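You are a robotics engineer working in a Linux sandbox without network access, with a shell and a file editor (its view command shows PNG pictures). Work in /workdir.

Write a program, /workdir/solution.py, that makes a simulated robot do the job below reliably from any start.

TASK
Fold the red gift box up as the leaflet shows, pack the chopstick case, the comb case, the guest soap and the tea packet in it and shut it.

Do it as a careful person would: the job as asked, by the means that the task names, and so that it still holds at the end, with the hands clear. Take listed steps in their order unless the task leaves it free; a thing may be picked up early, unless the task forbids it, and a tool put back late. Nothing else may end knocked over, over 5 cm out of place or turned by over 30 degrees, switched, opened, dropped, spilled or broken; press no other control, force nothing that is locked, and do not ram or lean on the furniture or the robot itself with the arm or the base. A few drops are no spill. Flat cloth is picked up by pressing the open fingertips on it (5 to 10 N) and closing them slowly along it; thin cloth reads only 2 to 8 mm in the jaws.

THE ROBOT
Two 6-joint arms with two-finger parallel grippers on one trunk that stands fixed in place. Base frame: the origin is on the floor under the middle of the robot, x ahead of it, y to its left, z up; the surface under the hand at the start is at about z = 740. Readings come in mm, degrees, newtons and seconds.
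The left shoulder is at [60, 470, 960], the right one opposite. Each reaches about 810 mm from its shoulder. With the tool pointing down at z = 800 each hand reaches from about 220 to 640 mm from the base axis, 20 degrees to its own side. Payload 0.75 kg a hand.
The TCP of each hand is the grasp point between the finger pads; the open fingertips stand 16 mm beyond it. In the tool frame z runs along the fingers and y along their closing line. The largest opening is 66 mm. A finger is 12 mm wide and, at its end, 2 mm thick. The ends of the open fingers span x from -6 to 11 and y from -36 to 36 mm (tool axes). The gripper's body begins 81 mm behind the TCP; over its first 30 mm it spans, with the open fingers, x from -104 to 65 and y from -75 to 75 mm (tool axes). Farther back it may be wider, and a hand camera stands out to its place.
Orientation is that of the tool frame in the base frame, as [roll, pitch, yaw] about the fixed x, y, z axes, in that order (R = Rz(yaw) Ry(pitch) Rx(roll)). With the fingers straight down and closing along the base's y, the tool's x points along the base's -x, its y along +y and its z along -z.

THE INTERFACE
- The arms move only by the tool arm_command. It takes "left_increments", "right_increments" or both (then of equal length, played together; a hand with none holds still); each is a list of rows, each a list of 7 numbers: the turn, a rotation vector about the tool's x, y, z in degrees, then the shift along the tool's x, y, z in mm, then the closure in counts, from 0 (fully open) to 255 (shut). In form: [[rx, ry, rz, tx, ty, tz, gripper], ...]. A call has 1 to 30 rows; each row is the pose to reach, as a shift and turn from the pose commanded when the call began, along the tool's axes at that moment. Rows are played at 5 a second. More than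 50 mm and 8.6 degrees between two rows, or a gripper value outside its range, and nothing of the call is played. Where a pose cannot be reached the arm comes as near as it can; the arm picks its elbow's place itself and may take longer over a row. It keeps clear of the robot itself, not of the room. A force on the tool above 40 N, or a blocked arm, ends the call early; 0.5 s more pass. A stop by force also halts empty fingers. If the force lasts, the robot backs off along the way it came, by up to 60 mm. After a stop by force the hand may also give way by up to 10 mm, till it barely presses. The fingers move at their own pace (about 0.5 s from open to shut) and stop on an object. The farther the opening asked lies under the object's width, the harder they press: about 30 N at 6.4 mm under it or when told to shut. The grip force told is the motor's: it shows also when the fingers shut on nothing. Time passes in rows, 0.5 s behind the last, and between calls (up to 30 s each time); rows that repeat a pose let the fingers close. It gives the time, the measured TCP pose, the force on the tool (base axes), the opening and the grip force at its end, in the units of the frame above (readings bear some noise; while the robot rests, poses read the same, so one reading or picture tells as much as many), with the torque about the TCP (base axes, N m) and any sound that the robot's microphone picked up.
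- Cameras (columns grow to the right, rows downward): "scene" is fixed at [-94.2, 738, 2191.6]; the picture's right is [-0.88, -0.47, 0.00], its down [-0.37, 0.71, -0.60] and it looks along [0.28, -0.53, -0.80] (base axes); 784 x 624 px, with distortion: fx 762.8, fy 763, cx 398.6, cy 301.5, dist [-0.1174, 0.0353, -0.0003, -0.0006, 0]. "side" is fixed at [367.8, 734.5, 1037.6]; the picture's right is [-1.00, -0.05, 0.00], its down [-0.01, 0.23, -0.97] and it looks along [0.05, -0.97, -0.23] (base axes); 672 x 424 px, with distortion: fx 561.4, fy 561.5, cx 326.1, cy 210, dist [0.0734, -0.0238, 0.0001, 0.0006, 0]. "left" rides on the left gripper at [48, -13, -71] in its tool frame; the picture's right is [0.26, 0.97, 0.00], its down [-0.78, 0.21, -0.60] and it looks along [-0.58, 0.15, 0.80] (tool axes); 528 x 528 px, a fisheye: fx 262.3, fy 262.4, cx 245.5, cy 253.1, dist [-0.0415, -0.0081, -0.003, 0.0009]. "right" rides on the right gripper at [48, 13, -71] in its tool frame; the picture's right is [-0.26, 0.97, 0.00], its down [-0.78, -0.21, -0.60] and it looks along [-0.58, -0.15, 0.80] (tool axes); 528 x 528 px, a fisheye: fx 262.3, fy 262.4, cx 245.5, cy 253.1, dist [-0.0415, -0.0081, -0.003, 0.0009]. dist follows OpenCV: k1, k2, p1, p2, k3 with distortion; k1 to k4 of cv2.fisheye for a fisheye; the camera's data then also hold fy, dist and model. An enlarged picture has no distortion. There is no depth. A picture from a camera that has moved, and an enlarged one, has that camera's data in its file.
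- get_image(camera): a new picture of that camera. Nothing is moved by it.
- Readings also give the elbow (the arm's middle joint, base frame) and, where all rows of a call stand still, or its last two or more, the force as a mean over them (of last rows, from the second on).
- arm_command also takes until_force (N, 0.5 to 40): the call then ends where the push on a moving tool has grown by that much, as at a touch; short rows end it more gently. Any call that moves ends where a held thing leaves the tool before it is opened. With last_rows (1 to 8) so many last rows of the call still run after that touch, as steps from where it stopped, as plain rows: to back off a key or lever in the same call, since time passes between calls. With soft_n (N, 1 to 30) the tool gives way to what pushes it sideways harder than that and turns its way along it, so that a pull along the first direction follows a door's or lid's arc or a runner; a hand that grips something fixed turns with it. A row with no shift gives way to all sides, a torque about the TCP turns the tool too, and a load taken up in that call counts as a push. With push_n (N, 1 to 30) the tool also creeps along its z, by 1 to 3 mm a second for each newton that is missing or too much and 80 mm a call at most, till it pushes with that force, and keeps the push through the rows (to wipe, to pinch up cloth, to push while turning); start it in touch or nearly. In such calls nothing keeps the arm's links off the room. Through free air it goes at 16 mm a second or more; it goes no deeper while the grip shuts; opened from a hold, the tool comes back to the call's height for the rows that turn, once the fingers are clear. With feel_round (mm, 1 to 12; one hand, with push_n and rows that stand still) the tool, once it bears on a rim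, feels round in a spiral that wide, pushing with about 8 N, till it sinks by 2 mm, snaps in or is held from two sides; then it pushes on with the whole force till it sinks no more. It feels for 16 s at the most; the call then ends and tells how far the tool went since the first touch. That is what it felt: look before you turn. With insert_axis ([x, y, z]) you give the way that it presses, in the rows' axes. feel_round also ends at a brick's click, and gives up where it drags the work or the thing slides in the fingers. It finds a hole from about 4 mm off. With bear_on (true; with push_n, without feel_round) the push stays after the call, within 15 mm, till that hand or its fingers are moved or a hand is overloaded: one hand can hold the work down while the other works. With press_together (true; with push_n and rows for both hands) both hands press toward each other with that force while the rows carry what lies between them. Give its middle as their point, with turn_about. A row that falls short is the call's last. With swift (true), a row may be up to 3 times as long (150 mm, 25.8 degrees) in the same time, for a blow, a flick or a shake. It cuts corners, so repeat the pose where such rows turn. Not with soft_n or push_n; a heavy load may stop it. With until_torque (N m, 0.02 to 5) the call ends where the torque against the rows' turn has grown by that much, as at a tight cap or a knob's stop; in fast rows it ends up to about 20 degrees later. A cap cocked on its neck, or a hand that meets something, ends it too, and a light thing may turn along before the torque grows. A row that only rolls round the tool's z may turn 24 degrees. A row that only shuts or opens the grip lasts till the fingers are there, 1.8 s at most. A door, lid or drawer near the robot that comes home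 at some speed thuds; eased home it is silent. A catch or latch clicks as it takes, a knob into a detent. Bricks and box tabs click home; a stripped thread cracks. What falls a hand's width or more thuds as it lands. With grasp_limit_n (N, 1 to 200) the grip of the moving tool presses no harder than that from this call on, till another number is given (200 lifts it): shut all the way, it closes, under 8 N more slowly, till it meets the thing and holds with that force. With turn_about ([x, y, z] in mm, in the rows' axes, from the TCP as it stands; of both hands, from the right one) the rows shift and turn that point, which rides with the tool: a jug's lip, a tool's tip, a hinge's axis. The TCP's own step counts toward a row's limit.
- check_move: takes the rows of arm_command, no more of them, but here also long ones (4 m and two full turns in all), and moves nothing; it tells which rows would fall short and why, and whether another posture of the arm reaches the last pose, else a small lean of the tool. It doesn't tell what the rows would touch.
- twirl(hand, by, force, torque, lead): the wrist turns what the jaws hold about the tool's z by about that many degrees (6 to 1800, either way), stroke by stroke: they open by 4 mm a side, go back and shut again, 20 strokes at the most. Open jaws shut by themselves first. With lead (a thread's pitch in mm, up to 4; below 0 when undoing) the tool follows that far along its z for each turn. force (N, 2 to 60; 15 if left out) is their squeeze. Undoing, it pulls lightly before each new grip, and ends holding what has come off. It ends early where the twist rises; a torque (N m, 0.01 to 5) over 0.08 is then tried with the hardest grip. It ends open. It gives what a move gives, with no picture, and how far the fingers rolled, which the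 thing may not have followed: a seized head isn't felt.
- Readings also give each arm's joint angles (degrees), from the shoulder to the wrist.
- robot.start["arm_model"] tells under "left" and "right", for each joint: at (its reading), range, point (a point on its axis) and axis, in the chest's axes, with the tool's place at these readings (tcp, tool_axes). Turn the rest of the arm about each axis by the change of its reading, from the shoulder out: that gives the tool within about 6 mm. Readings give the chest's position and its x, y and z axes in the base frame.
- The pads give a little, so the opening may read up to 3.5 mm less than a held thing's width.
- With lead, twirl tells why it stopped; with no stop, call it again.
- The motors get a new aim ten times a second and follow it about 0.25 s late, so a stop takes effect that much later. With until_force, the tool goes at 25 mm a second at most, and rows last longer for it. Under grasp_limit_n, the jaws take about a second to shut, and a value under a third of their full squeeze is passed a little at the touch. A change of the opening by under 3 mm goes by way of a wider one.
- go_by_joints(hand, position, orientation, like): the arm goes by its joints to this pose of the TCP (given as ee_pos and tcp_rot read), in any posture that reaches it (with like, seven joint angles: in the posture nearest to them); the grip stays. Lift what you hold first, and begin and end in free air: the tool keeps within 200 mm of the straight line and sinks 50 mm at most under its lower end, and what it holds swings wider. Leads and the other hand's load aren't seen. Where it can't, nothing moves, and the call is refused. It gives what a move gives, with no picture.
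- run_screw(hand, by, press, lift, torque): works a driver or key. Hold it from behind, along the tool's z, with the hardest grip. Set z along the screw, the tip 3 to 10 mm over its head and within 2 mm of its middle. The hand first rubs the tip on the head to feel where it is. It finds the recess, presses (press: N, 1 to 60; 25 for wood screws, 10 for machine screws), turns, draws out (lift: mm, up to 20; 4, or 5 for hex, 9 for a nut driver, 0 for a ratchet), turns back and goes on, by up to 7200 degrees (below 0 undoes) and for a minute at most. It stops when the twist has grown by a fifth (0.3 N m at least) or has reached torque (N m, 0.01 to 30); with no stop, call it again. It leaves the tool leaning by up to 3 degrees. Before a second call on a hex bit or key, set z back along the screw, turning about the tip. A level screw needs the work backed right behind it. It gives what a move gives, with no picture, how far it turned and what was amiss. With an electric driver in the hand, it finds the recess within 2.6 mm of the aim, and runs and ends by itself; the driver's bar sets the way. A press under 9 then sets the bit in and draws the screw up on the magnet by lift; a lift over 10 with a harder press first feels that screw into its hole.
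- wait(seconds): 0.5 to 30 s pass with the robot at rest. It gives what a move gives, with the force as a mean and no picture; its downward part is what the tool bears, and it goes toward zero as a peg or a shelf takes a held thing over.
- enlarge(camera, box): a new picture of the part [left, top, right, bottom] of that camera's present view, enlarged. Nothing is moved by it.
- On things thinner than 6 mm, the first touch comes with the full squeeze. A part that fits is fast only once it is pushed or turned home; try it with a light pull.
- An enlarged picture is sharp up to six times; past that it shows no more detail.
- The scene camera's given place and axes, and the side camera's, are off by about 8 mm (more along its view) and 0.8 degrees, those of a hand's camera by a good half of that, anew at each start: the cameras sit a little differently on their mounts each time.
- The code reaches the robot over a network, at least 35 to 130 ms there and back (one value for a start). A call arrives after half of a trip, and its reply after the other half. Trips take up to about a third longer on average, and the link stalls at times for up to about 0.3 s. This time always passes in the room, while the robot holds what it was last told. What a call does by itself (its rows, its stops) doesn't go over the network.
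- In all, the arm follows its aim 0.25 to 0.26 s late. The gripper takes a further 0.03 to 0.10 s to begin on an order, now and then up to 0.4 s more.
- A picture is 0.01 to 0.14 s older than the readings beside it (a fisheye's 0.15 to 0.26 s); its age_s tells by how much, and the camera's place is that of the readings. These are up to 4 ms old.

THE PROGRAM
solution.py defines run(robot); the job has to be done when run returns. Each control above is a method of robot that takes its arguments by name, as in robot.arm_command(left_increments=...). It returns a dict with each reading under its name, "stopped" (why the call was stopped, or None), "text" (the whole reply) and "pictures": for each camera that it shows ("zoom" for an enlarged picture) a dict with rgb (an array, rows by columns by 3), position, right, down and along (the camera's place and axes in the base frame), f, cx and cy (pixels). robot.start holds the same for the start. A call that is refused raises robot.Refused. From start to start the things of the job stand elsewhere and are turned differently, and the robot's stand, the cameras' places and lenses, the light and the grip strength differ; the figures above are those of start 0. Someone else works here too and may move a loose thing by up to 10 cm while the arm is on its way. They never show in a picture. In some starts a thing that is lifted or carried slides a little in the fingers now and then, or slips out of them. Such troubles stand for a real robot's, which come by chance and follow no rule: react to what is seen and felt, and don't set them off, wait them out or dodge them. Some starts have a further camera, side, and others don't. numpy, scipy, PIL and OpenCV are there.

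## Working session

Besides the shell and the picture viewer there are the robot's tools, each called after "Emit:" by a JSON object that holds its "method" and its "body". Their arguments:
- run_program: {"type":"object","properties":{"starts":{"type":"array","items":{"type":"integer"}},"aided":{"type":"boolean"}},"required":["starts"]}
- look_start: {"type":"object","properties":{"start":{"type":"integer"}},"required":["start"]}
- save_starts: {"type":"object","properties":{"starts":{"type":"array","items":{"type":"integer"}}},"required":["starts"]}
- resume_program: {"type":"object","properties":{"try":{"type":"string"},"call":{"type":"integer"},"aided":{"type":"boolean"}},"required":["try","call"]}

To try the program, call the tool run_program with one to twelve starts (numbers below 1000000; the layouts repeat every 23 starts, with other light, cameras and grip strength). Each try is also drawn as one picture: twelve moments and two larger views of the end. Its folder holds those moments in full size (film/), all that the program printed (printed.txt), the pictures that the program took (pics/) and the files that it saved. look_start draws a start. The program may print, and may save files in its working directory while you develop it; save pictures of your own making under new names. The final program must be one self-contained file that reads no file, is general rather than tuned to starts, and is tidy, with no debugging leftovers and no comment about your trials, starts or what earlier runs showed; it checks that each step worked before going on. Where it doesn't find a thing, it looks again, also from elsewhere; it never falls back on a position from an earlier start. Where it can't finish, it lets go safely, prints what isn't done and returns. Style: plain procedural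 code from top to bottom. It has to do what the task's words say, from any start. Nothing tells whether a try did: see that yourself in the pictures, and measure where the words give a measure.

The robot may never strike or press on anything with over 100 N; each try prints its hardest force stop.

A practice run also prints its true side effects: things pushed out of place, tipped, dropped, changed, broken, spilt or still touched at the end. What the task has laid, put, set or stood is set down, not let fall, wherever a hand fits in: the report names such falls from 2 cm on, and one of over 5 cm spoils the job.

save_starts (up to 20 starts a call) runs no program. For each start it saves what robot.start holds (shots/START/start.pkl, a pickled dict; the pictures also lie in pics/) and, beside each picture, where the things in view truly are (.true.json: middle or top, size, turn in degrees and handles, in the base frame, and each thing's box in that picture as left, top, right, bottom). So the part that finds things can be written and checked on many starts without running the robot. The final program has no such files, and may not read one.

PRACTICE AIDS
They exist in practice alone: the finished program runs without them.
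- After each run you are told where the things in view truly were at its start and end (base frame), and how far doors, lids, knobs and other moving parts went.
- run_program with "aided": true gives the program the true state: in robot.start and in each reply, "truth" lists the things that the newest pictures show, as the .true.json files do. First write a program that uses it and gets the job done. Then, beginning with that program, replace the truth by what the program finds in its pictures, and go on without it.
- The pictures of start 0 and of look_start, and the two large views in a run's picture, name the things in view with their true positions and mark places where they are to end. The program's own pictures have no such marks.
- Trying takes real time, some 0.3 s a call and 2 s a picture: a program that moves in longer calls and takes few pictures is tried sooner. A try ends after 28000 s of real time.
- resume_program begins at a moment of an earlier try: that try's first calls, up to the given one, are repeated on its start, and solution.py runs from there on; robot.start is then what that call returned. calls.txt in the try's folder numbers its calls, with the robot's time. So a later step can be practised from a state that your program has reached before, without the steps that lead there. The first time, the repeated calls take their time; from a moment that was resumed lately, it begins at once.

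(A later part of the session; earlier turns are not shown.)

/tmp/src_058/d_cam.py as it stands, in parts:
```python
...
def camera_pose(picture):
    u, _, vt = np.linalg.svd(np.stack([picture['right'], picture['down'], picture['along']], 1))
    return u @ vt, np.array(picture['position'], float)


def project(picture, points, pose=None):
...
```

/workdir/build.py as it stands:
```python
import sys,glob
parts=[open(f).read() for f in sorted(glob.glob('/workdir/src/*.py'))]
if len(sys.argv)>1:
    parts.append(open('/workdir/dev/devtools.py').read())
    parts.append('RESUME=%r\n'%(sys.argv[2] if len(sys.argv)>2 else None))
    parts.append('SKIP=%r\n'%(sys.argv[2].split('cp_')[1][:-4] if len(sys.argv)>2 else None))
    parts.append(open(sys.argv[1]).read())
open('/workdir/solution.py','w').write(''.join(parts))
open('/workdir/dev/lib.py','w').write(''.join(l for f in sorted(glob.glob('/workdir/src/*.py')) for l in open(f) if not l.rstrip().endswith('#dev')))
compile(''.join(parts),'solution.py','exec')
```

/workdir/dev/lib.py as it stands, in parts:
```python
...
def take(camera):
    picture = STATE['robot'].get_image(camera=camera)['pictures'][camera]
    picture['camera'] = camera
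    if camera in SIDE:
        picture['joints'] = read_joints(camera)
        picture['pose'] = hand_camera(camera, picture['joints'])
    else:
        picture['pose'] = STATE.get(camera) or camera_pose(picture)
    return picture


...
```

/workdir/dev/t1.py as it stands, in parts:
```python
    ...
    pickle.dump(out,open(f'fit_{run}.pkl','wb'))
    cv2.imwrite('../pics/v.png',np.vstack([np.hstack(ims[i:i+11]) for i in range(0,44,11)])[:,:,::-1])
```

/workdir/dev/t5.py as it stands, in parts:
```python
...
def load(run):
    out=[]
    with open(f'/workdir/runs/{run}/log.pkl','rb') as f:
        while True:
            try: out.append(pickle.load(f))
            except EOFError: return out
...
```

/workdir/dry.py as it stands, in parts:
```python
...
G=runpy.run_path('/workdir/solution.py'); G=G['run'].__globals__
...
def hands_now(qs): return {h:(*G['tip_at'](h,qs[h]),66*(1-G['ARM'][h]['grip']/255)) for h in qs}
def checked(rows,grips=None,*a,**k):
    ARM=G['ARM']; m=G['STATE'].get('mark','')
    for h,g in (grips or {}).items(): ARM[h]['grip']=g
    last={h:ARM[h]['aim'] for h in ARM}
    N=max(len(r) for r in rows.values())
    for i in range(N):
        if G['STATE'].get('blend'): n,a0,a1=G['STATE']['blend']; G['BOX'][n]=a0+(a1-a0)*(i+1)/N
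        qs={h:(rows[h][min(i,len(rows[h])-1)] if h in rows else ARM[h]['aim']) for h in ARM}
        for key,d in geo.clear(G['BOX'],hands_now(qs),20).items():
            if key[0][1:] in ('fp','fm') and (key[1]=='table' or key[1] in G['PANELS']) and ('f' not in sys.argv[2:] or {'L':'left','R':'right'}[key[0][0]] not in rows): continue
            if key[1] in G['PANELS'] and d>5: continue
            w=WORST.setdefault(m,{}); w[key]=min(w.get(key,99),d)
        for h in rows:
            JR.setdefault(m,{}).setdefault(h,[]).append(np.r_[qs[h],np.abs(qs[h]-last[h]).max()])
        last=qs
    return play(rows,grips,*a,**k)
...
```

```bash
cd /workdir && python3 - <<'E'
import pickle,json,numpy as np,cv2,sys
sys.path.insert(0,'dev'); from lib import *
ims=[]
for s in range(23):
    d=pickle.load(open(f'/workdir/shots/{s}/start.pkl','rb')); p=d['pictures']['scene']; p['pose']=camera_pose(p)
    xs=np.arange(800,160,-3.2); ys=np.arange(640,-640,-3.2)
    P=np.stack(np.broadcast_arrays(xs[:,None],ys[None,:],740.0),-1)
    px=project(p,P).astype(np.float32)
    im=cv2.remap(p['rgb'],px[...,0],px[...,1],cv2.INTER_LINEAR)[:,:,::-1].copy(); cv2.putText(im,str(s),(5,18),0,.6,(0,255,255),2); ims.append(im)
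ims.append(ims[0]*0)
cv2.imwrite('pics/v.png',np.vstack([np.hstack(ims[i:i+4]) for i in range(0,24,4)]))
E
```

```text
(no output)
```

View /workdir/pics/v.png

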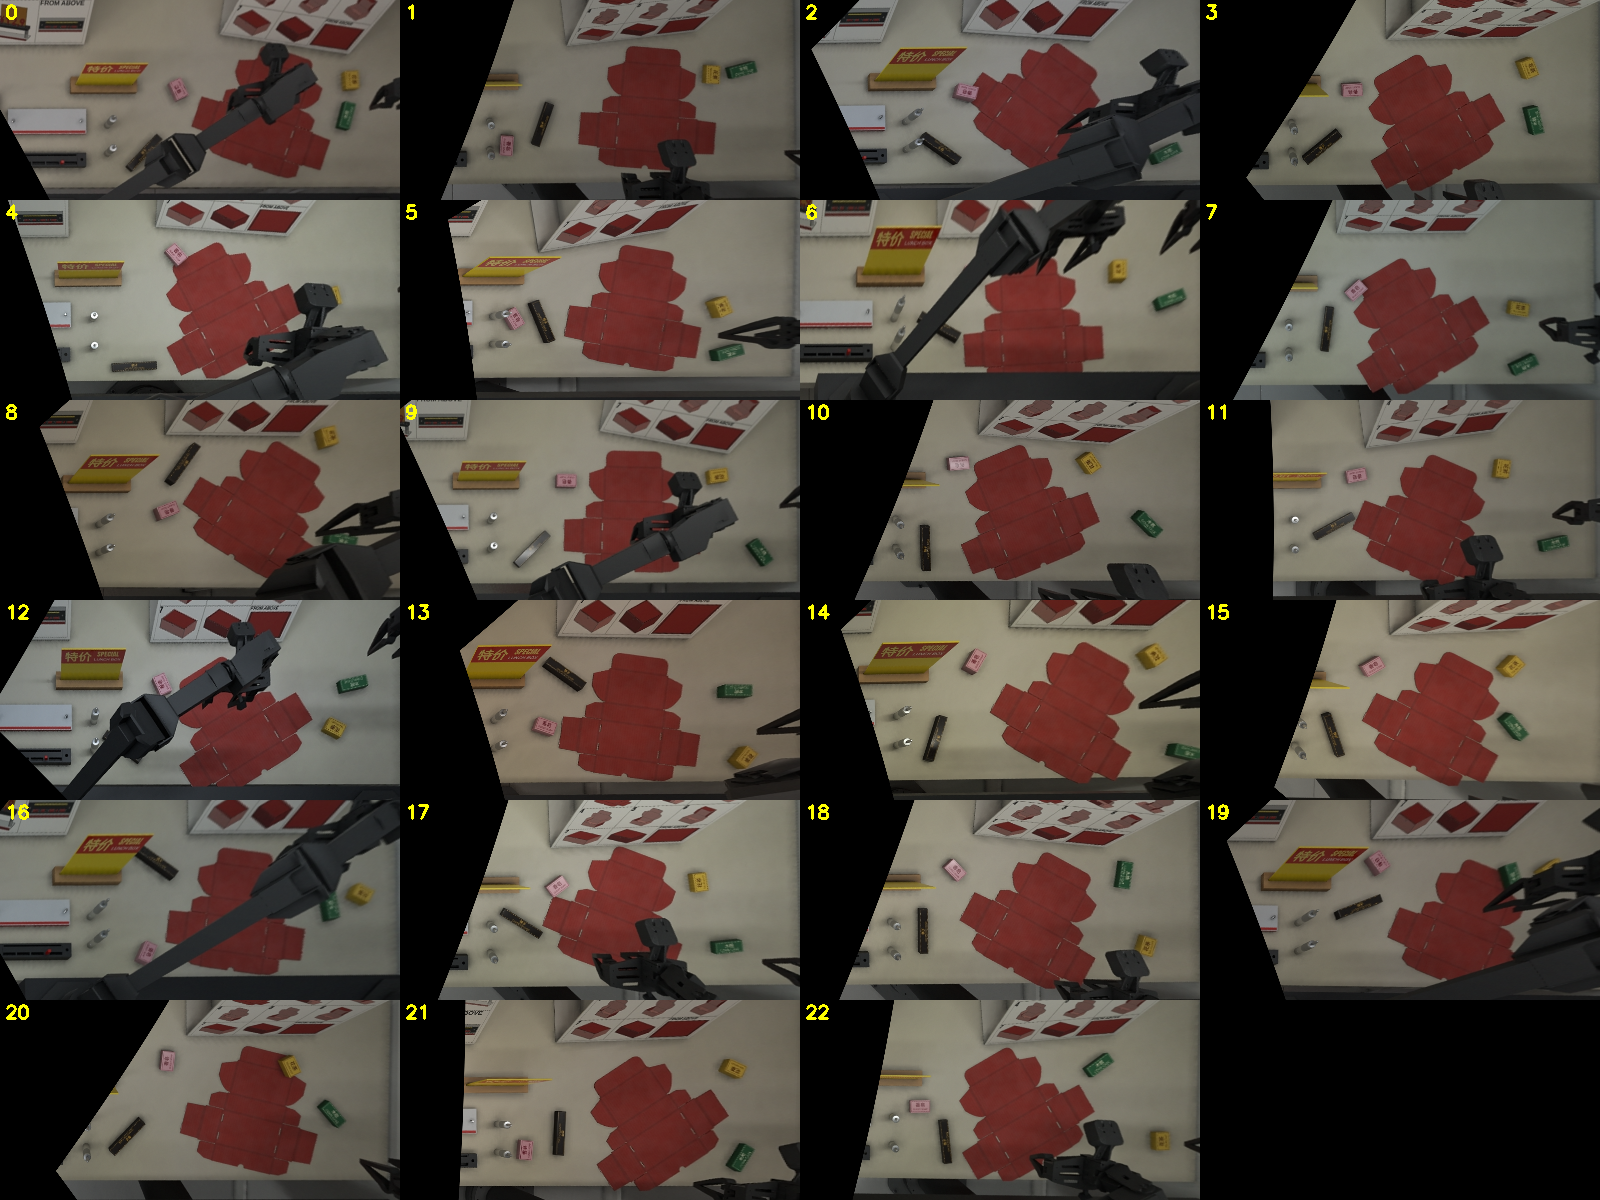

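```bash
cd /workdir && ls runs/051_start9/pics runs/047_start17/pics | head -70; cat runs/051_start9/pics/$(ls runs/051_start9/pics | grep zoom.json | head -1); python3 - <<'E'
import json
d=json.load(open('/workdir/shots/13/pics/000_scene.true.json'))
for t in d['things']:
    if 'gift' not in t['name']: print(t)
E
```

```text
runs/047_start17/pics:
000_left.json
000_left.png
000_right.json
000_right.png
000_scene.json
000_scene.png
000_side.json
000_side.png
006_left.json
006_left.png
009_left.json
009_left.png
013_left.json
013_left.png
016_left.json
016_left.png
020_left.json
020_left.png
024_left.json
024_left.png
027_left.json
027_left.png
031_left.json
031_left.png
036_right.json
036_right.png
040_right.json
040_right.png
044_right.json
044_right.png
047_right.json
047_right.png
051_right.json
051_right.png
055_right.json
055_right.png
058_right.json
058_right.png
062_right.json
062_right.png
156_zoom.json
156_zoom.png
167_scene.json
167_scene.png
180_zoom.json
180_zoom.png
214_zoom.json
214_zoom.png
241_scene.json
241_scene.png
261_zoom.json
261_zoom.png
285_zoom.json
285_zoom.png
302_scene.json
302_scene.png
322_zoom.json
322_zoom.png

runs/051_start9/pics:
253_scene.json
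253_scene.png
269_zoom.json
269_zoom.png
294_zoom.json
294_zoom.png
313_scene.json
313_scene.png
332_zoom.json
{"position": [109.9, 574.1, 1907.5], "right": [-0.9225, -0.3859, 0.0], "down": [-0.3202, 0.7655, -0.5581], "along": [0.2154, -0.5149, -0.8298], "f": 2007.7, "cx": 416.5, "cy": 283.3, "age_s": 0.07}{'name': 'chopstick case', 'centre': [555.0, 127.0, 748.0], 'size': [140.0, 26.0, 17.0], 'yaw': -126.0, 'tilt': 0, 'foot_top_z': [740.0, 757.0], 'box': [167, 373, 277, 443]}
{'name': 'comb case', 'centre': [496.0, -406.0, 748.0], 'size': [85.0, 36.0, 16.0], 'yaw': 89.0, 'tilt': 0, 'foot_top_z': [740.0, 756.0], 'box': [368, 197, 399, 229]}
{'name': 'guest soap', 'centre': [390.0, 191.0, 749.0], 'size': [62.0, 40.0, 18.0], 'yaw': -110.0, 'tilt': 0, 'foot_top_z': [740.0, 758.0], 'box': [296, 444, 359, 503]}
{'name': 'tea packet', 'centre': [288.0, -428.0, 749.0], 'size': [58.0, 42.0, 18.0], 'yaw': 141.0, 'tilt': 0, 'foot_top_z': [740.0, 758.0], 'box': [477, 208, 516, 235]}
```

```bash
cd /workdir && python3 - <<'E'
s=open('dry.py').read()
s=s.replace("        for h in rows:\n            JR","        sweep(m)\n        for h in rows:\n            JR")
s=s.replace("def checked(",'''KEEP=np.zeros((640,1280),np.uint8)
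def sweep(m):
    if 'k' not in sys.argv[2:] or m in ('','cal','slide') or m in G['ITEMS'] or m=='pack': return
    for n in geo.names:
        if n in geo.FIX or n=='leaflet': continue
        R,t=geo.POSE[n]; P=geo.G[n]@R.T+t; lim=740+32
        lo,hi=P[P[:,2]<lim],P[P[:,2]>=lim]
        if not len(lo): continue
        pts=[*lo]+[a+(b-a)*(lim-a[2])/(b[2]-a[2]) for a in lo for b in hi]
        px=np.int32([[640-p[1],800-p[0]] for p in pts]); cv2.fillConvexPoly(KEEP,cv2.convexHull(px),255)
def checked(''')
s=s.replace("    if SH:\n","    if 'k' in sys.argv[2:]: cv2.imwrite('/workdir/pics/keep.png',KEEP)\n    if SH:\n")
open('dry.py','w').write(s)
E
python3 build.py dev/y1.py && python3 dry.py 9 k 2>&1 | grep -E "dry ok|!!|Error|Failed" | cut -c1-150; python3 - <<'E'
import cv2,json,numpy as np,glob
K=cv2.imread('/workdir/pics/keep.png'); im=(K//2).copy()
for y in range(-600,601,100): cv2.line(im,(640-y,0),(640-y,640),(70,70,70)); cv2.putText(im,str(y),(642-y,12),0,.4,(255,255,255))
for x in range(200,801,100): cv2.line(im,(0,800-x),(1280,800-x),(70,70,70)); cv2.putText(im,str(x),(2,798-x),0,.4,(255,255,255))
col={'chopstick case':(255,255,255),'guest soap':(255,120,255),'comb case':(0,255,0),'tea packet':(0,255,255)}
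for s in range(23):
    seen={}
    for f in glob.glob(f'/workdir/shots/{s}/pics/*.true.json'):
        for t in json.load(open(f))['things']: seen[t['name']]=t
    for n,c in col.items():
        t=seen[n]; a=np.radians(t['yaw']); L,W=t['size'][:2]
        P=np.array([[L,W],[L,-W],[-L,-W],[-L,W]])/2@np.array([[np.cos(a),np.sin(a)],[-np.sin(a),np.cos(a)]])+t['centre'][:2]
        cv2.polylines(im,[np.int32(np.c_[640-P[:,1],800-P[:,0]])],True,c); cv2.putText(im,str(s),(int(634-t['centre'][1]),int(804-t['centre'][0])),0,.4,c)
cv2.imwrite('/workdir/pics/v.png',im)
E
```

```text
dry ok, time 845
crease front Lrail/plate:15  !! right PITCH 24 STEP 20  !! left PITCH 24
crease back   !! right SH 61 PITCH 20 STEP 28  !! left SH 61
left back ear 135 Lrail/table:19  !! left PITCH 25
left back ear 150 Lrail/table:18 Ldummy/board:16  !! left PITCH 24
outer   !! right SPIN 164
right front ear 40   !! right PITCH 26
rightflap   !! right SPIN 168
guest soap   !! left SH 63 ELBOW 25
chopstick case Lfp/post1:11 Lrail/lid:5  !! left SH 60
close Lfish/leftwing:3 Lrail/board:20  !! left SH 66 ELBOW 36
steer 96   !! left SH 65 ELBOW 38
steer 84   !! left SH 62
```

View /workdir/pics/v.png

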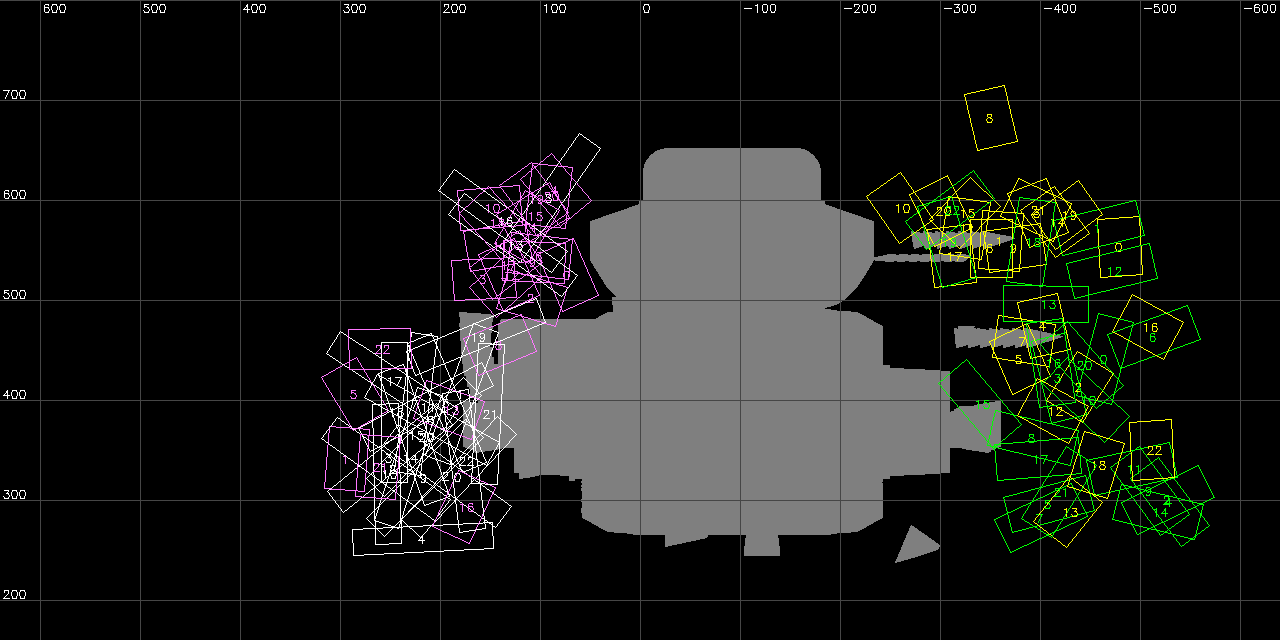

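```bash
cd /workdir && grep -n "soap\|comb\|tea\|chop" runs/052_start9/printed.txt | cut -c1-200 | head; python3 - <<'E'
import cv2,numpy as np
fs=['shots/5/pics/000_left.png','shots/13/pics/000_left.png','shots/8/pics/000_right.png','shots/19/pics/000_left.png','runs/047_start17/pics/006_left.png','runs/047_start17/pics/044_right.png']
ims=[cv2.imread(f) for f in fs]
cv2.imwrite('pics/v.png',np.vstack([np.hstack(ims[:3]),np.hstack(ims[3:])]))
E
```

```text
2:guest soap left 20.0 [-40.5  62.   44.5   5.9  66.1  49.3] [-59.8  51.   65.4   0.5  62.4 121.9]
5:tea packet right 0.0 [ 14.1  47.3  75.2  -4.8  60.3 -84.3] [  57.7   44.7   80.   -10.2   64.7 -122.9]
8:comb case right 0.0 [ -8.8  14.8 141.7  -4.8  26.3 134.7] [  59.2   47.8   73.8   -4.8   61.2 -124.3]
11:chopstick case left 0.0 [-45.2  26.4 116.8   0.5  35.5  -0.5] [ -62.9   58.3   48.1    0.5   72.3 -157.2]
14:[359 715s] packed | ([342.0, -41.0, 741.0], 4.0, 0) back=85? front=85? Lbackear=90? Lfrontear=90 Linner=90 Louter=90 Ltop=90 Rbackear=90? Rfrontear=90 Rinner=92 Router=90 Rtop=89
23:[376 743s] tuck | ([342.0, -39.0, 741.0], 4.0, 0) back=85 front=85 Lbackear=90? Lfrontear=90? Linner=90? Louter=90? Ltop=90? Rbackear=90 Rfrontear=90 Rinner=90 Router=90 Rtop=90 tuck=50?
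32:[388 770s] wing | ([342.0, -39.0, 741.0], 4.0, 0) back=85 front=85 Lbackear=90? Lfrontear=90? Linner=90? Louter=90? Ltop=90 Lwing=90 lid=-3? Rbackear=90 Rfrontear=90 Rinner=90 Router=90 Rtop=90 tuc
41:[407 809s] wing | ([343.0, -41.0, 741.0], 4.0, 0) back=85 front=85 Lbackear=90 Lfrontear=90 Linner=89 Louter=90 Ltop=91 Lwing=90 lid=-3? Rbackear=90? Rfrontear=90? Rinner=90? Router=90? Rtop=91 Rwi
```

View /workdir/pics/v.png

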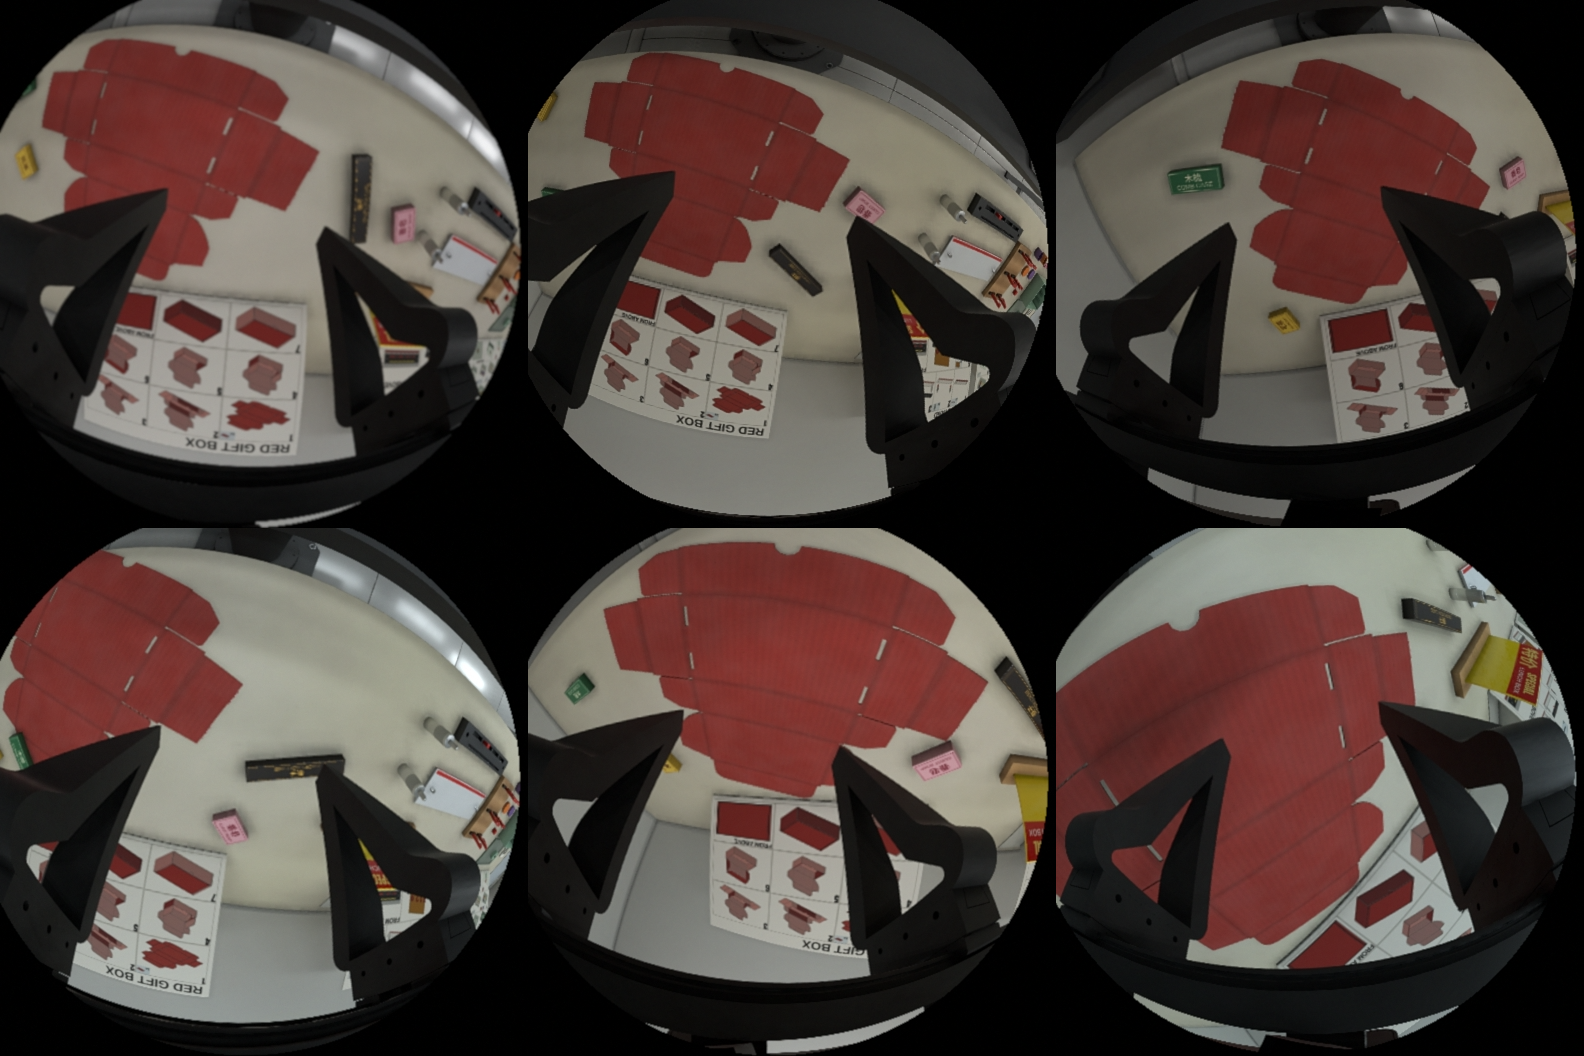

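```bash
cd /workdir; wc -l src/*.py dev/*.py build.py dry.py; cat src/a_kin.py src/b_arm.py
```

```text
   110 src/a_kin.py
   227 src/b_arm.py
   107 src/c_model.py
   124 src/d_cam.py
    46 src/e_calib.py
    45 src/g_hold.py
   240 src/h_fold.py
    89 src/i_pack.py
   121 src/j_lid.py
     5 dev/b1.py
    12 dev/b2.py
     9 dev/b3.py
     9 dev/b4.py
    14 dev/b5.py
    13 dev/b6.py
     9 dev/b7.py
    18 dev/base0.py
    42 dev/best.py
    83 dev/box.py
    41 dev/cam.py
    88 dev/devtools.py
    23 dev/e1.py
    36 dev/e2.py
    21 dev/e3.py
    62 dev/geo.py
    18 dev/items.py
    31 dev/kin.py
    11 dev/lg.py
  1064 dev/lib.py
    38 dev/m.py
    14 dev/mv.py
     7 dev/pr.py
    13 dev/t1.py
    38 dev/t2.py
    26 dev/t3.py
    10 dev/t4.py
    21 dev/t5.py
     8 dev/t6.py
    11 dev/t7.py
    30 dev/x1.py
    30 dev/x1_grasp_pitch.py
    27 dev/x2.py
    34 dev/x3.py
    31 dev/x4.py
    31 dev/x4_fork.py
    22 dev/x5.py
    22 dev/x6.py
    65 dev/x7.py
    35 dev/x8.py
    27 dev/x9.py
    45 dev/y1.py
    10 build.py
    83 dry.py
  3396 total
import re

import numpy as np
import cv2
from scipy.ndimage import map_coordinates
from scipy.optimize import least_squares
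from scipy.spatial.transform import Rotation

# ---------------------------------------------------------------- geometry

X, Y, Z = np.eye(3)
TABLE = 740.0
SIDE = {'left': 1, 'right': -1}
OTHER = {'left': 'right', 'right': 'left'}
TIP = np.array([3.1, 0.0, 16.0])
FLANGE = np.array([[0, 0, 1], [0, 1, 0], [-1, 0, 0.0]])
LINKS = np.array([[0, 0, 0], [59.55, 0, 300], [200, 0, 0], [100, 0, 0], [104.7, 0, 0], [95, 0, 0]])
LIMITS = np.array([[-175, 175], [-104, 70], [2, 178], [-175, 175], [-105, 126], [-175, 175.0]])


class Failed(Exception):
    """A step that could not be done."""


class Stopped(Failed):
    """A move that the robot ended early."""


def vec(*values):
    return np.array(values, float)


def cosd(degrees):
    return np.cos(np.radians(degrees))


def sind(degrees):
    return np.sin(np.radians(degrees))


def unit(v):
    return v / (np.linalg.norm(v) + 1e-12)


def rot(axis, degrees):
    a = np.radians(degrees)
    x, y, z = axis
    k = np.array([[0, -z, y], [z, 0, -x], [-y, x, 0.0]])
    return np.eye(3) + np.sin(a) * k + (1 - np.cos(a)) * k @ k


def turn(rotvec):
    return rot(unit(np.asarray(rotvec, float)), np.linalg.norm(rotvec))


def turn_vector(R):
    return Rotation.from_matrix(R).as_rotvec(degrees=True)


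def tool(azimuth, tilt, spin):
    """Fingers down, spun about the vertical, then the wrist leaned by tilt toward the azimuth."""
    a = np.radians(azimuth)
    return rot((-np.sin(a), np.cos(a), 0), tilt) @ rot(Z, spin) @ np.diag([-1.0, 1, -1])


def drop(R):
    """How far the lowest corner of the shut fingertips lies under their middle."""
    return 5 * abs(R[2, 0]) + 1.5 * abs(R[2, 1])


def chain(hand, q):
    """TCP place and axes, joint places and joint axes for joint angles q."""
    p, R, points, axes = vec(60, 470 * SIDE[hand], 960), np.eye(3), [], []
    for axis, angle, link in zip((Z, Y, Y, X, Y, X), q - vec(0, 0, 90, 0, 0, 0), LINKS):
        points.append(p)
        axes.append(R @ axis)
        R = R @ rot(axis, angle)
        p = p + R @ link
    return p, R @ FLANGE, np.array(points), np.array(axes)


def solve_joints(hand, p, R, near):
    """Joint angles that put the TCP at p with axes R, or None when out of reach."""
    w = p - 199.7 * R[:, 2] - vec(60, 470 * SIDE[hand], 960)
    upper, d = np.hypot(59.55, 300), np.linalg.norm(w)
    if d > upper + 299:
        return None
    bend = np.degrees(np.arctan2(300, 59.55))
    waist = np.degrees(np.arctan2(w[1], w[0]))
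    shoulder = bend - np.degrees(np.arctan2(w[2], np.hypot(w[0], w[1]))
                                 + np.arccos((upper ** 2 + d * d - 9e4) / (2 * upper * d)))
    elbow = 270 - bend - np.degrees(np.arccos((upper ** 2 + 9e4 - d * d) / (600 * upper)))
    M = (rot(Z, waist) @ rot(Y, shoulder + elbow - 90)).T @ R @ FLANGE.T
    a, b, c = np.degrees([np.arctan2(M[1, 0], -M[2, 0]), np.arccos(np.clip(M[0, 0], -1, 1)),
                          np.arctan2(M[0, 1], M[0, 2])])
    options = [vec(waist, shoulder, elbow, a, b, c),
               vec(waist, shoulder, elbow, a % 360 - 180, -b, c % 360 - 180)]
    return min(options, key=lambda q: np.abs(q - near)[3:5].sum())


def gravity_torque(hand, q):
    p, R, points, axes = chain(hand, q)
    masses = ((1, points[1] + 0.69 * (points[2] - points[1]), 0.79),
              (2, points[2] + 0.52 * (points[3] - points[2]), 0.32),
              (3, (points[3] + points[4]) / 2, 0.41), (5, p + R @ vec(-12, 0, -108), 0.81))
    torque = np.zeros(6)
    for last, centre, mass in masses:
        arm = (centre - points[:last + 1]) / 1000
        torque[:last + 1] += 9.81 * mass * (axes[:last + 1, 1] * arm[:, 0] - axes[:last + 1, 0] * arm[:, 1])
    return torque


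# ---------------------------------------------------------------- moving the arms

STATE = {}
ARM = {}
OPEN, SHUT = 0, 255
GIVE = vec(0.15, 0.16, 0.13, 0.6, 0.35, 1.0)


def counts(gap):
    """The gripper's closure for an opening in mm."""
    return int(round(255 * (1 - gap / 66)))


def begin(robot):
    STATE.update(robot=robot, reply=robot.start, clicks=0, carrying=False)
    for hand in SIDE:
        ARM[hand] = dict(offset=np.zeros(6), shift=np.zeros(3), mount=np.zeros(6), grip=OPEN,
                         band=vec(0.15, 0.82, 0.45, 0.27, 0.28, 0.3), sag=vec(0, 0.16, 0.11, 0.3, 0.3, 0),
                         heading=np.zeros(6), push=np.zeros(3), rests=[], adrift=False)
        ARM[hand]['aim'] = ARM[hand]['sent'] = read_joints(hand)


def read_joints(hand):
    reply, s = STATE['reply'], -SIDE[hand]
    coarse = np.array(reply[hand + '_joint angles'], float)[[0, 1, 3, 4, 5, 6]] * vec(s, 1, 1, s, 1, s)
    R = Rotation.from_euler('xyz', reply[hand + '_tcp_rot'], degrees=True).as_matrix()
    fine = solve_joints(hand, np.array(reply[hand + '_ee_pos'], float), R, coarse)
    return coarse if fine is None else np.clip(fine, coarse - 0.06, coarse + 0.06)


def tip_at(hand, q):
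    """True place and axes of the fingertips for the joint readings q."""
    p, R = chain(hand, q + ARM[hand]['offset'])[:2]
    return p + R @ TIP + ARM[hand]['shift'], R


def tip(hand):
    return tip_at(hand, read_joints(hand))


def aim(hand):
    return tip_at(hand, ARM[hand]['aim'])


def joints_for(hand, p, R, near=None):
    """Joint readings at which the fingertips truly have that pose; None if there are none."""
    arm = ARM[hand]
    near = vec(0, 0, 90, 0, 60, 0) if near is None else near + arm['offset']
    q = solve_joints(hand, p - R @ TIP - arm['shift'], R, near)
    if q is None:
        return None
    q = q - arm['offset']
    return q if np.all((q > LIMITS[:, 0] + 2) & (q < LIMITS[:, 1] - 1.5)) else None


def jump(hand, p, R):
    """Go by the joints, which also makes the commanded pose known."""
    q = solve_joints(hand, p, R, vec(0, 0, 90, 0, 60, 0))
    angles = Rotation.from_matrix(R).as_euler('xyz', degrees=True)
    STATE['reply'] = STATE['robot'].go_by_joints(hand=hand, position=p.tolist(), orientation=angles.tolist(),
                                                 like=STATE['reply'][hand + '_joint angles'])
    ARM[hand].update(sent=q, aim=read_joints(hand), heading=np.zeros(6), adrift=False)


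def regain(hand):
    """In free air, make the commanded pose known again if a stop has changed it."""
    if ARM[hand]['adrift']:
        jump(hand, *chain(hand, ARM[hand]['sent'])[:2])


def plan(hand, poses, speed, count=None):
    """Joint rows along straight pieces through the poses (place, axes), at speed mm/s."""
    q = ARM[hand]['aim']
    p, R = tip_at(hand, q)
    knots, times = [(p, R)], [0.0]
    for p1, R1 in poses:
        R1 = R if R1 is None else R1
        seconds = max(np.linalg.norm(p1 - p) / min(speed, 150),
                      np.linalg.norm(turn_vector(R1 @ R.T)) / min(30, 0.6 * speed))
        p, R = np.asarray(p1, float), R1
        knots.append((p, R))
        times.append(times[-1] + seconds + 1e-6)
    rows = []
    for t in np.linspace(0, times[-1], (count or int(np.ceil(times[-1] * 5))) + 1)[1:]:
        k = min(np.searchsorted(times, t) - 1, len(times) - 2)
        (p0, R0), (p1, R1) = knots[k], knots[k + 1]
        s = (t - times[k]) / (times[k + 1] - times[k])
        q = joints_for(hand, p0 + s * (p1 - p0), turn(s * turn_vector(R1 @ R0.T)) @ R0, q)
        if q is None:
            raise Failed('the %s hand cannot reach %s' % (hand, np.round(p1)))
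        rows.append(q)
    return rows


def split_long_rows(commands):
    result = {hand: [] for hand in commands}
    last = {hand: np.r_[ARM[hand]['sent'], rows[0][6]] for hand, rows in commands.items()}
    for row in zip(*commands.values()):
        pieces = 1
        for hand, q in zip(commands, row):
            (p0, R0), (p1, R1) = chain(hand, last[hand][:6])[:2], chain(hand, q[:6])[:2]
            size = max(np.linalg.norm(p1 - p0) / 46, np.linalg.norm(turn_vector(R1 @ R0.T)) / 8)
            pieces = max(pieces, int(np.ceil(size)))
        for hand, q in zip(commands, row):
            result[hand].extend(np.linspace(last[hand], q, pieces + 1)[1:])
            last[hand] = q
    return result


def closures(start, end, count):
    """Closures for count rows, in even steps that are large enough for the fingers to take directly."""
    steps = int(np.clip(abs(end - start) // 13, 1, count))
    return start + (end - start) * np.ceil(np.linspace(0, steps, count + 1)[1:] - 1e-6) / steps


def play(rows, grips=None, pushes=None, gradual=False, **options):
    """Play joint rows {hand: rows}, each joint led by its friction and held up against its sag."""
    count = max(len(r) for r in rows.values())
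    commands = {}
    for hand, qs in rows.items():
        arm, commands[hand] = ARM[hand], []
        grip = (grips or {}).get(hand, arm['grip'])
        jaws, arm['grip'] = closures(arm['grip'] if gradual else grip, grip, count), grip
        forces = np.linspace(arm['push'], (pushes or {}).get(hand, arm['push']), count + 1)[1:]
        for q, arm['push'], jaw in zip(list(qs) + [qs[-1]] * (count - len(qs)), forces, jaws):
            p, R, points, axes = chain(hand, q)
            load = np.cross(axes, p + R @ TIP - points) @ arm['push'] / 1000
            arm['heading'] = np.clip(arm['heading'] + (q - arm['aim']) / 0.04, -1, 1)
            arm['aim'] = q
            lead = arm['heading'] * arm['band'] - arm['sag'] * gravity_torque(hand, q) + GIVE * load
            commands[hand].append(np.r_[q + lead, jaw])
    send(commands, **options)


def send(commands, **options):
    """Send rows of joint angles and closures {hand: rows} as the robot's increments."""
    commands = split_long_rows(commands)
    for first in range(0, len(next(iter(commands.values()))), 30):
        increments = {}
        for hand, rows in commands.items():
            p0, R0 = chain(hand, ARM[hand]['sent'])[:2]
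            increments[hand + '_increments'] = []
            for row in rows[first:first + 30]:
                p, R = chain(hand, row[:6])[:2]
                increments[hand + '_increments'].append(
                    [*turn_vector(R0.T @ R).tolist(), *(R0.T @ (p - p0)).tolist(), int(round(row[6]))])
                ARM[hand]['sent'] = row[:6]
        reply = STATE['reply'] = STATE['robot'].arm_command(**increments, **options)
        STATE['clicks'] += sum(line.count('click') for line in reply['text'].splitlines() if 'heard' in line)
        if reply['stopped']:
            go_on(commands, first, reply['stopped'])
            return


def go_on(commands, first, reason):
    """A stop resets both hands' commands. Card slipping from the jaws is no reason not to play the remaining rows."""
    wanted = {hand: np.r_[ARM[hand]['sent'], ARM[hand]['grip']] for hand in SIDE}
    for hand in SIDE:
        q = read_joints(hand)
        ARM[hand].update(sent=q - ARM[hand]['sag'] * gravity_torque(hand, q), adrift=True)
    row = re.search(r'row (\d+)', reason)
    if 'left the tool' not in reason or not row or STATE['carrying']:
        for hand in SIDE:
            ARM[hand].update(aim=read_joints(hand), heading=np.zeros(6), push=np.zeros(3))
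        raise Stopped(reason)
    rest_of = {hand: rows[min(first + int(row[1]), len(rows) - 1):] for hand, rows in commands.items()}
    count = len(next(iter(rest_of.values())))
    send({hand: rest_of.get(hand, [wanted[hand]] * count) for hand in SIDE})


def move(hand, poses, speed=120, grip=None, push=None, gradual=False):
    play({hand: plan(hand, poses, speed)}, None if grip is None else {hand: grip},
         None if push is None else {hand: push}, gradual)


def swing(hand, poses, grip=None):
    """Go through the poses with all joints turning evenly, which suits large turns of the wrist in free air."""
    rows = [ARM[hand]['aim']]
    for p, R in poses:
        q = joints_for(hand, p, R)
        if q is None:
            raise Failed('the %s hand cannot reach %s' % (hand, np.round(p)))
        count = max(np.abs(q - rows[-1]).max() / 7.5, np.linalg.norm(p - tip_at(hand, rows[-1])[0]) / 30)
        rows.extend(np.linspace(rows[-1], q, int(count) + 2)[1:])
    play({hand: rows[1:]}, None if grip is None else {hand: grip})


def move_both(paths, speed=120, grips=None):
    play({hand: plan(hand, poses, speed) for hand, poses in paths.items()}, grips)


def move_together(paths, speed):
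    """Both hands set out and arrive at the same time."""
    count = max(len(plan(hand, poses, speed)) for hand, poses in paths.items())
    play({hand: plan(hand, poses, speed, count) for hand, poses in paths.items()})


def set_grip(hand, grip, **options):
    play({hand: [ARM[hand]['aim']] * 2}, {hand: grip}, **options)


def push(hand, force):
    """Lean on what the hand touches with this force, without going anywhere."""
    play({hand: [ARM[hand]['aim']] * 3}, None, {hand: force})


def withdraw(hand, distance, speed=120, grip=None):
    """Draw the hand back along its fingers."""
    p, R = aim(hand)
    move(hand, [(p - distance * R[:, 2], R)], speed, grip, np.zeros(3))


def note_rest(hand):
    """Learn the joints' friction and sag from where the arm has come to rest in free air."""
    arm, q = ARM[hand], read_joints(hand)
    arm['rests'].append((arm['sent'] - q, arm['heading'].copy(), gravity_torque(hand, q)))
    lag, heading, torque = (np.array(v) for v in zip(*arm['rests']))
    for j in (0, 1, 2, 4):
        A = np.vstack([np.stack([heading[:, j], -torque[:, j]], 1), [[0.7, 0], [0, 2.0]]])
        b = np.r_[lag[:, j], 0.7 * arm['band'][j], 2.0 * arm['sag'][j]]
        arm['band'][j], arm['sag'][j] = np.linalg.lstsq(A, b, rcond=None)[0]


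def rest(seconds=0.5):
    STATE['reply'] = STATE['robot'].wait(seconds=seconds)
```

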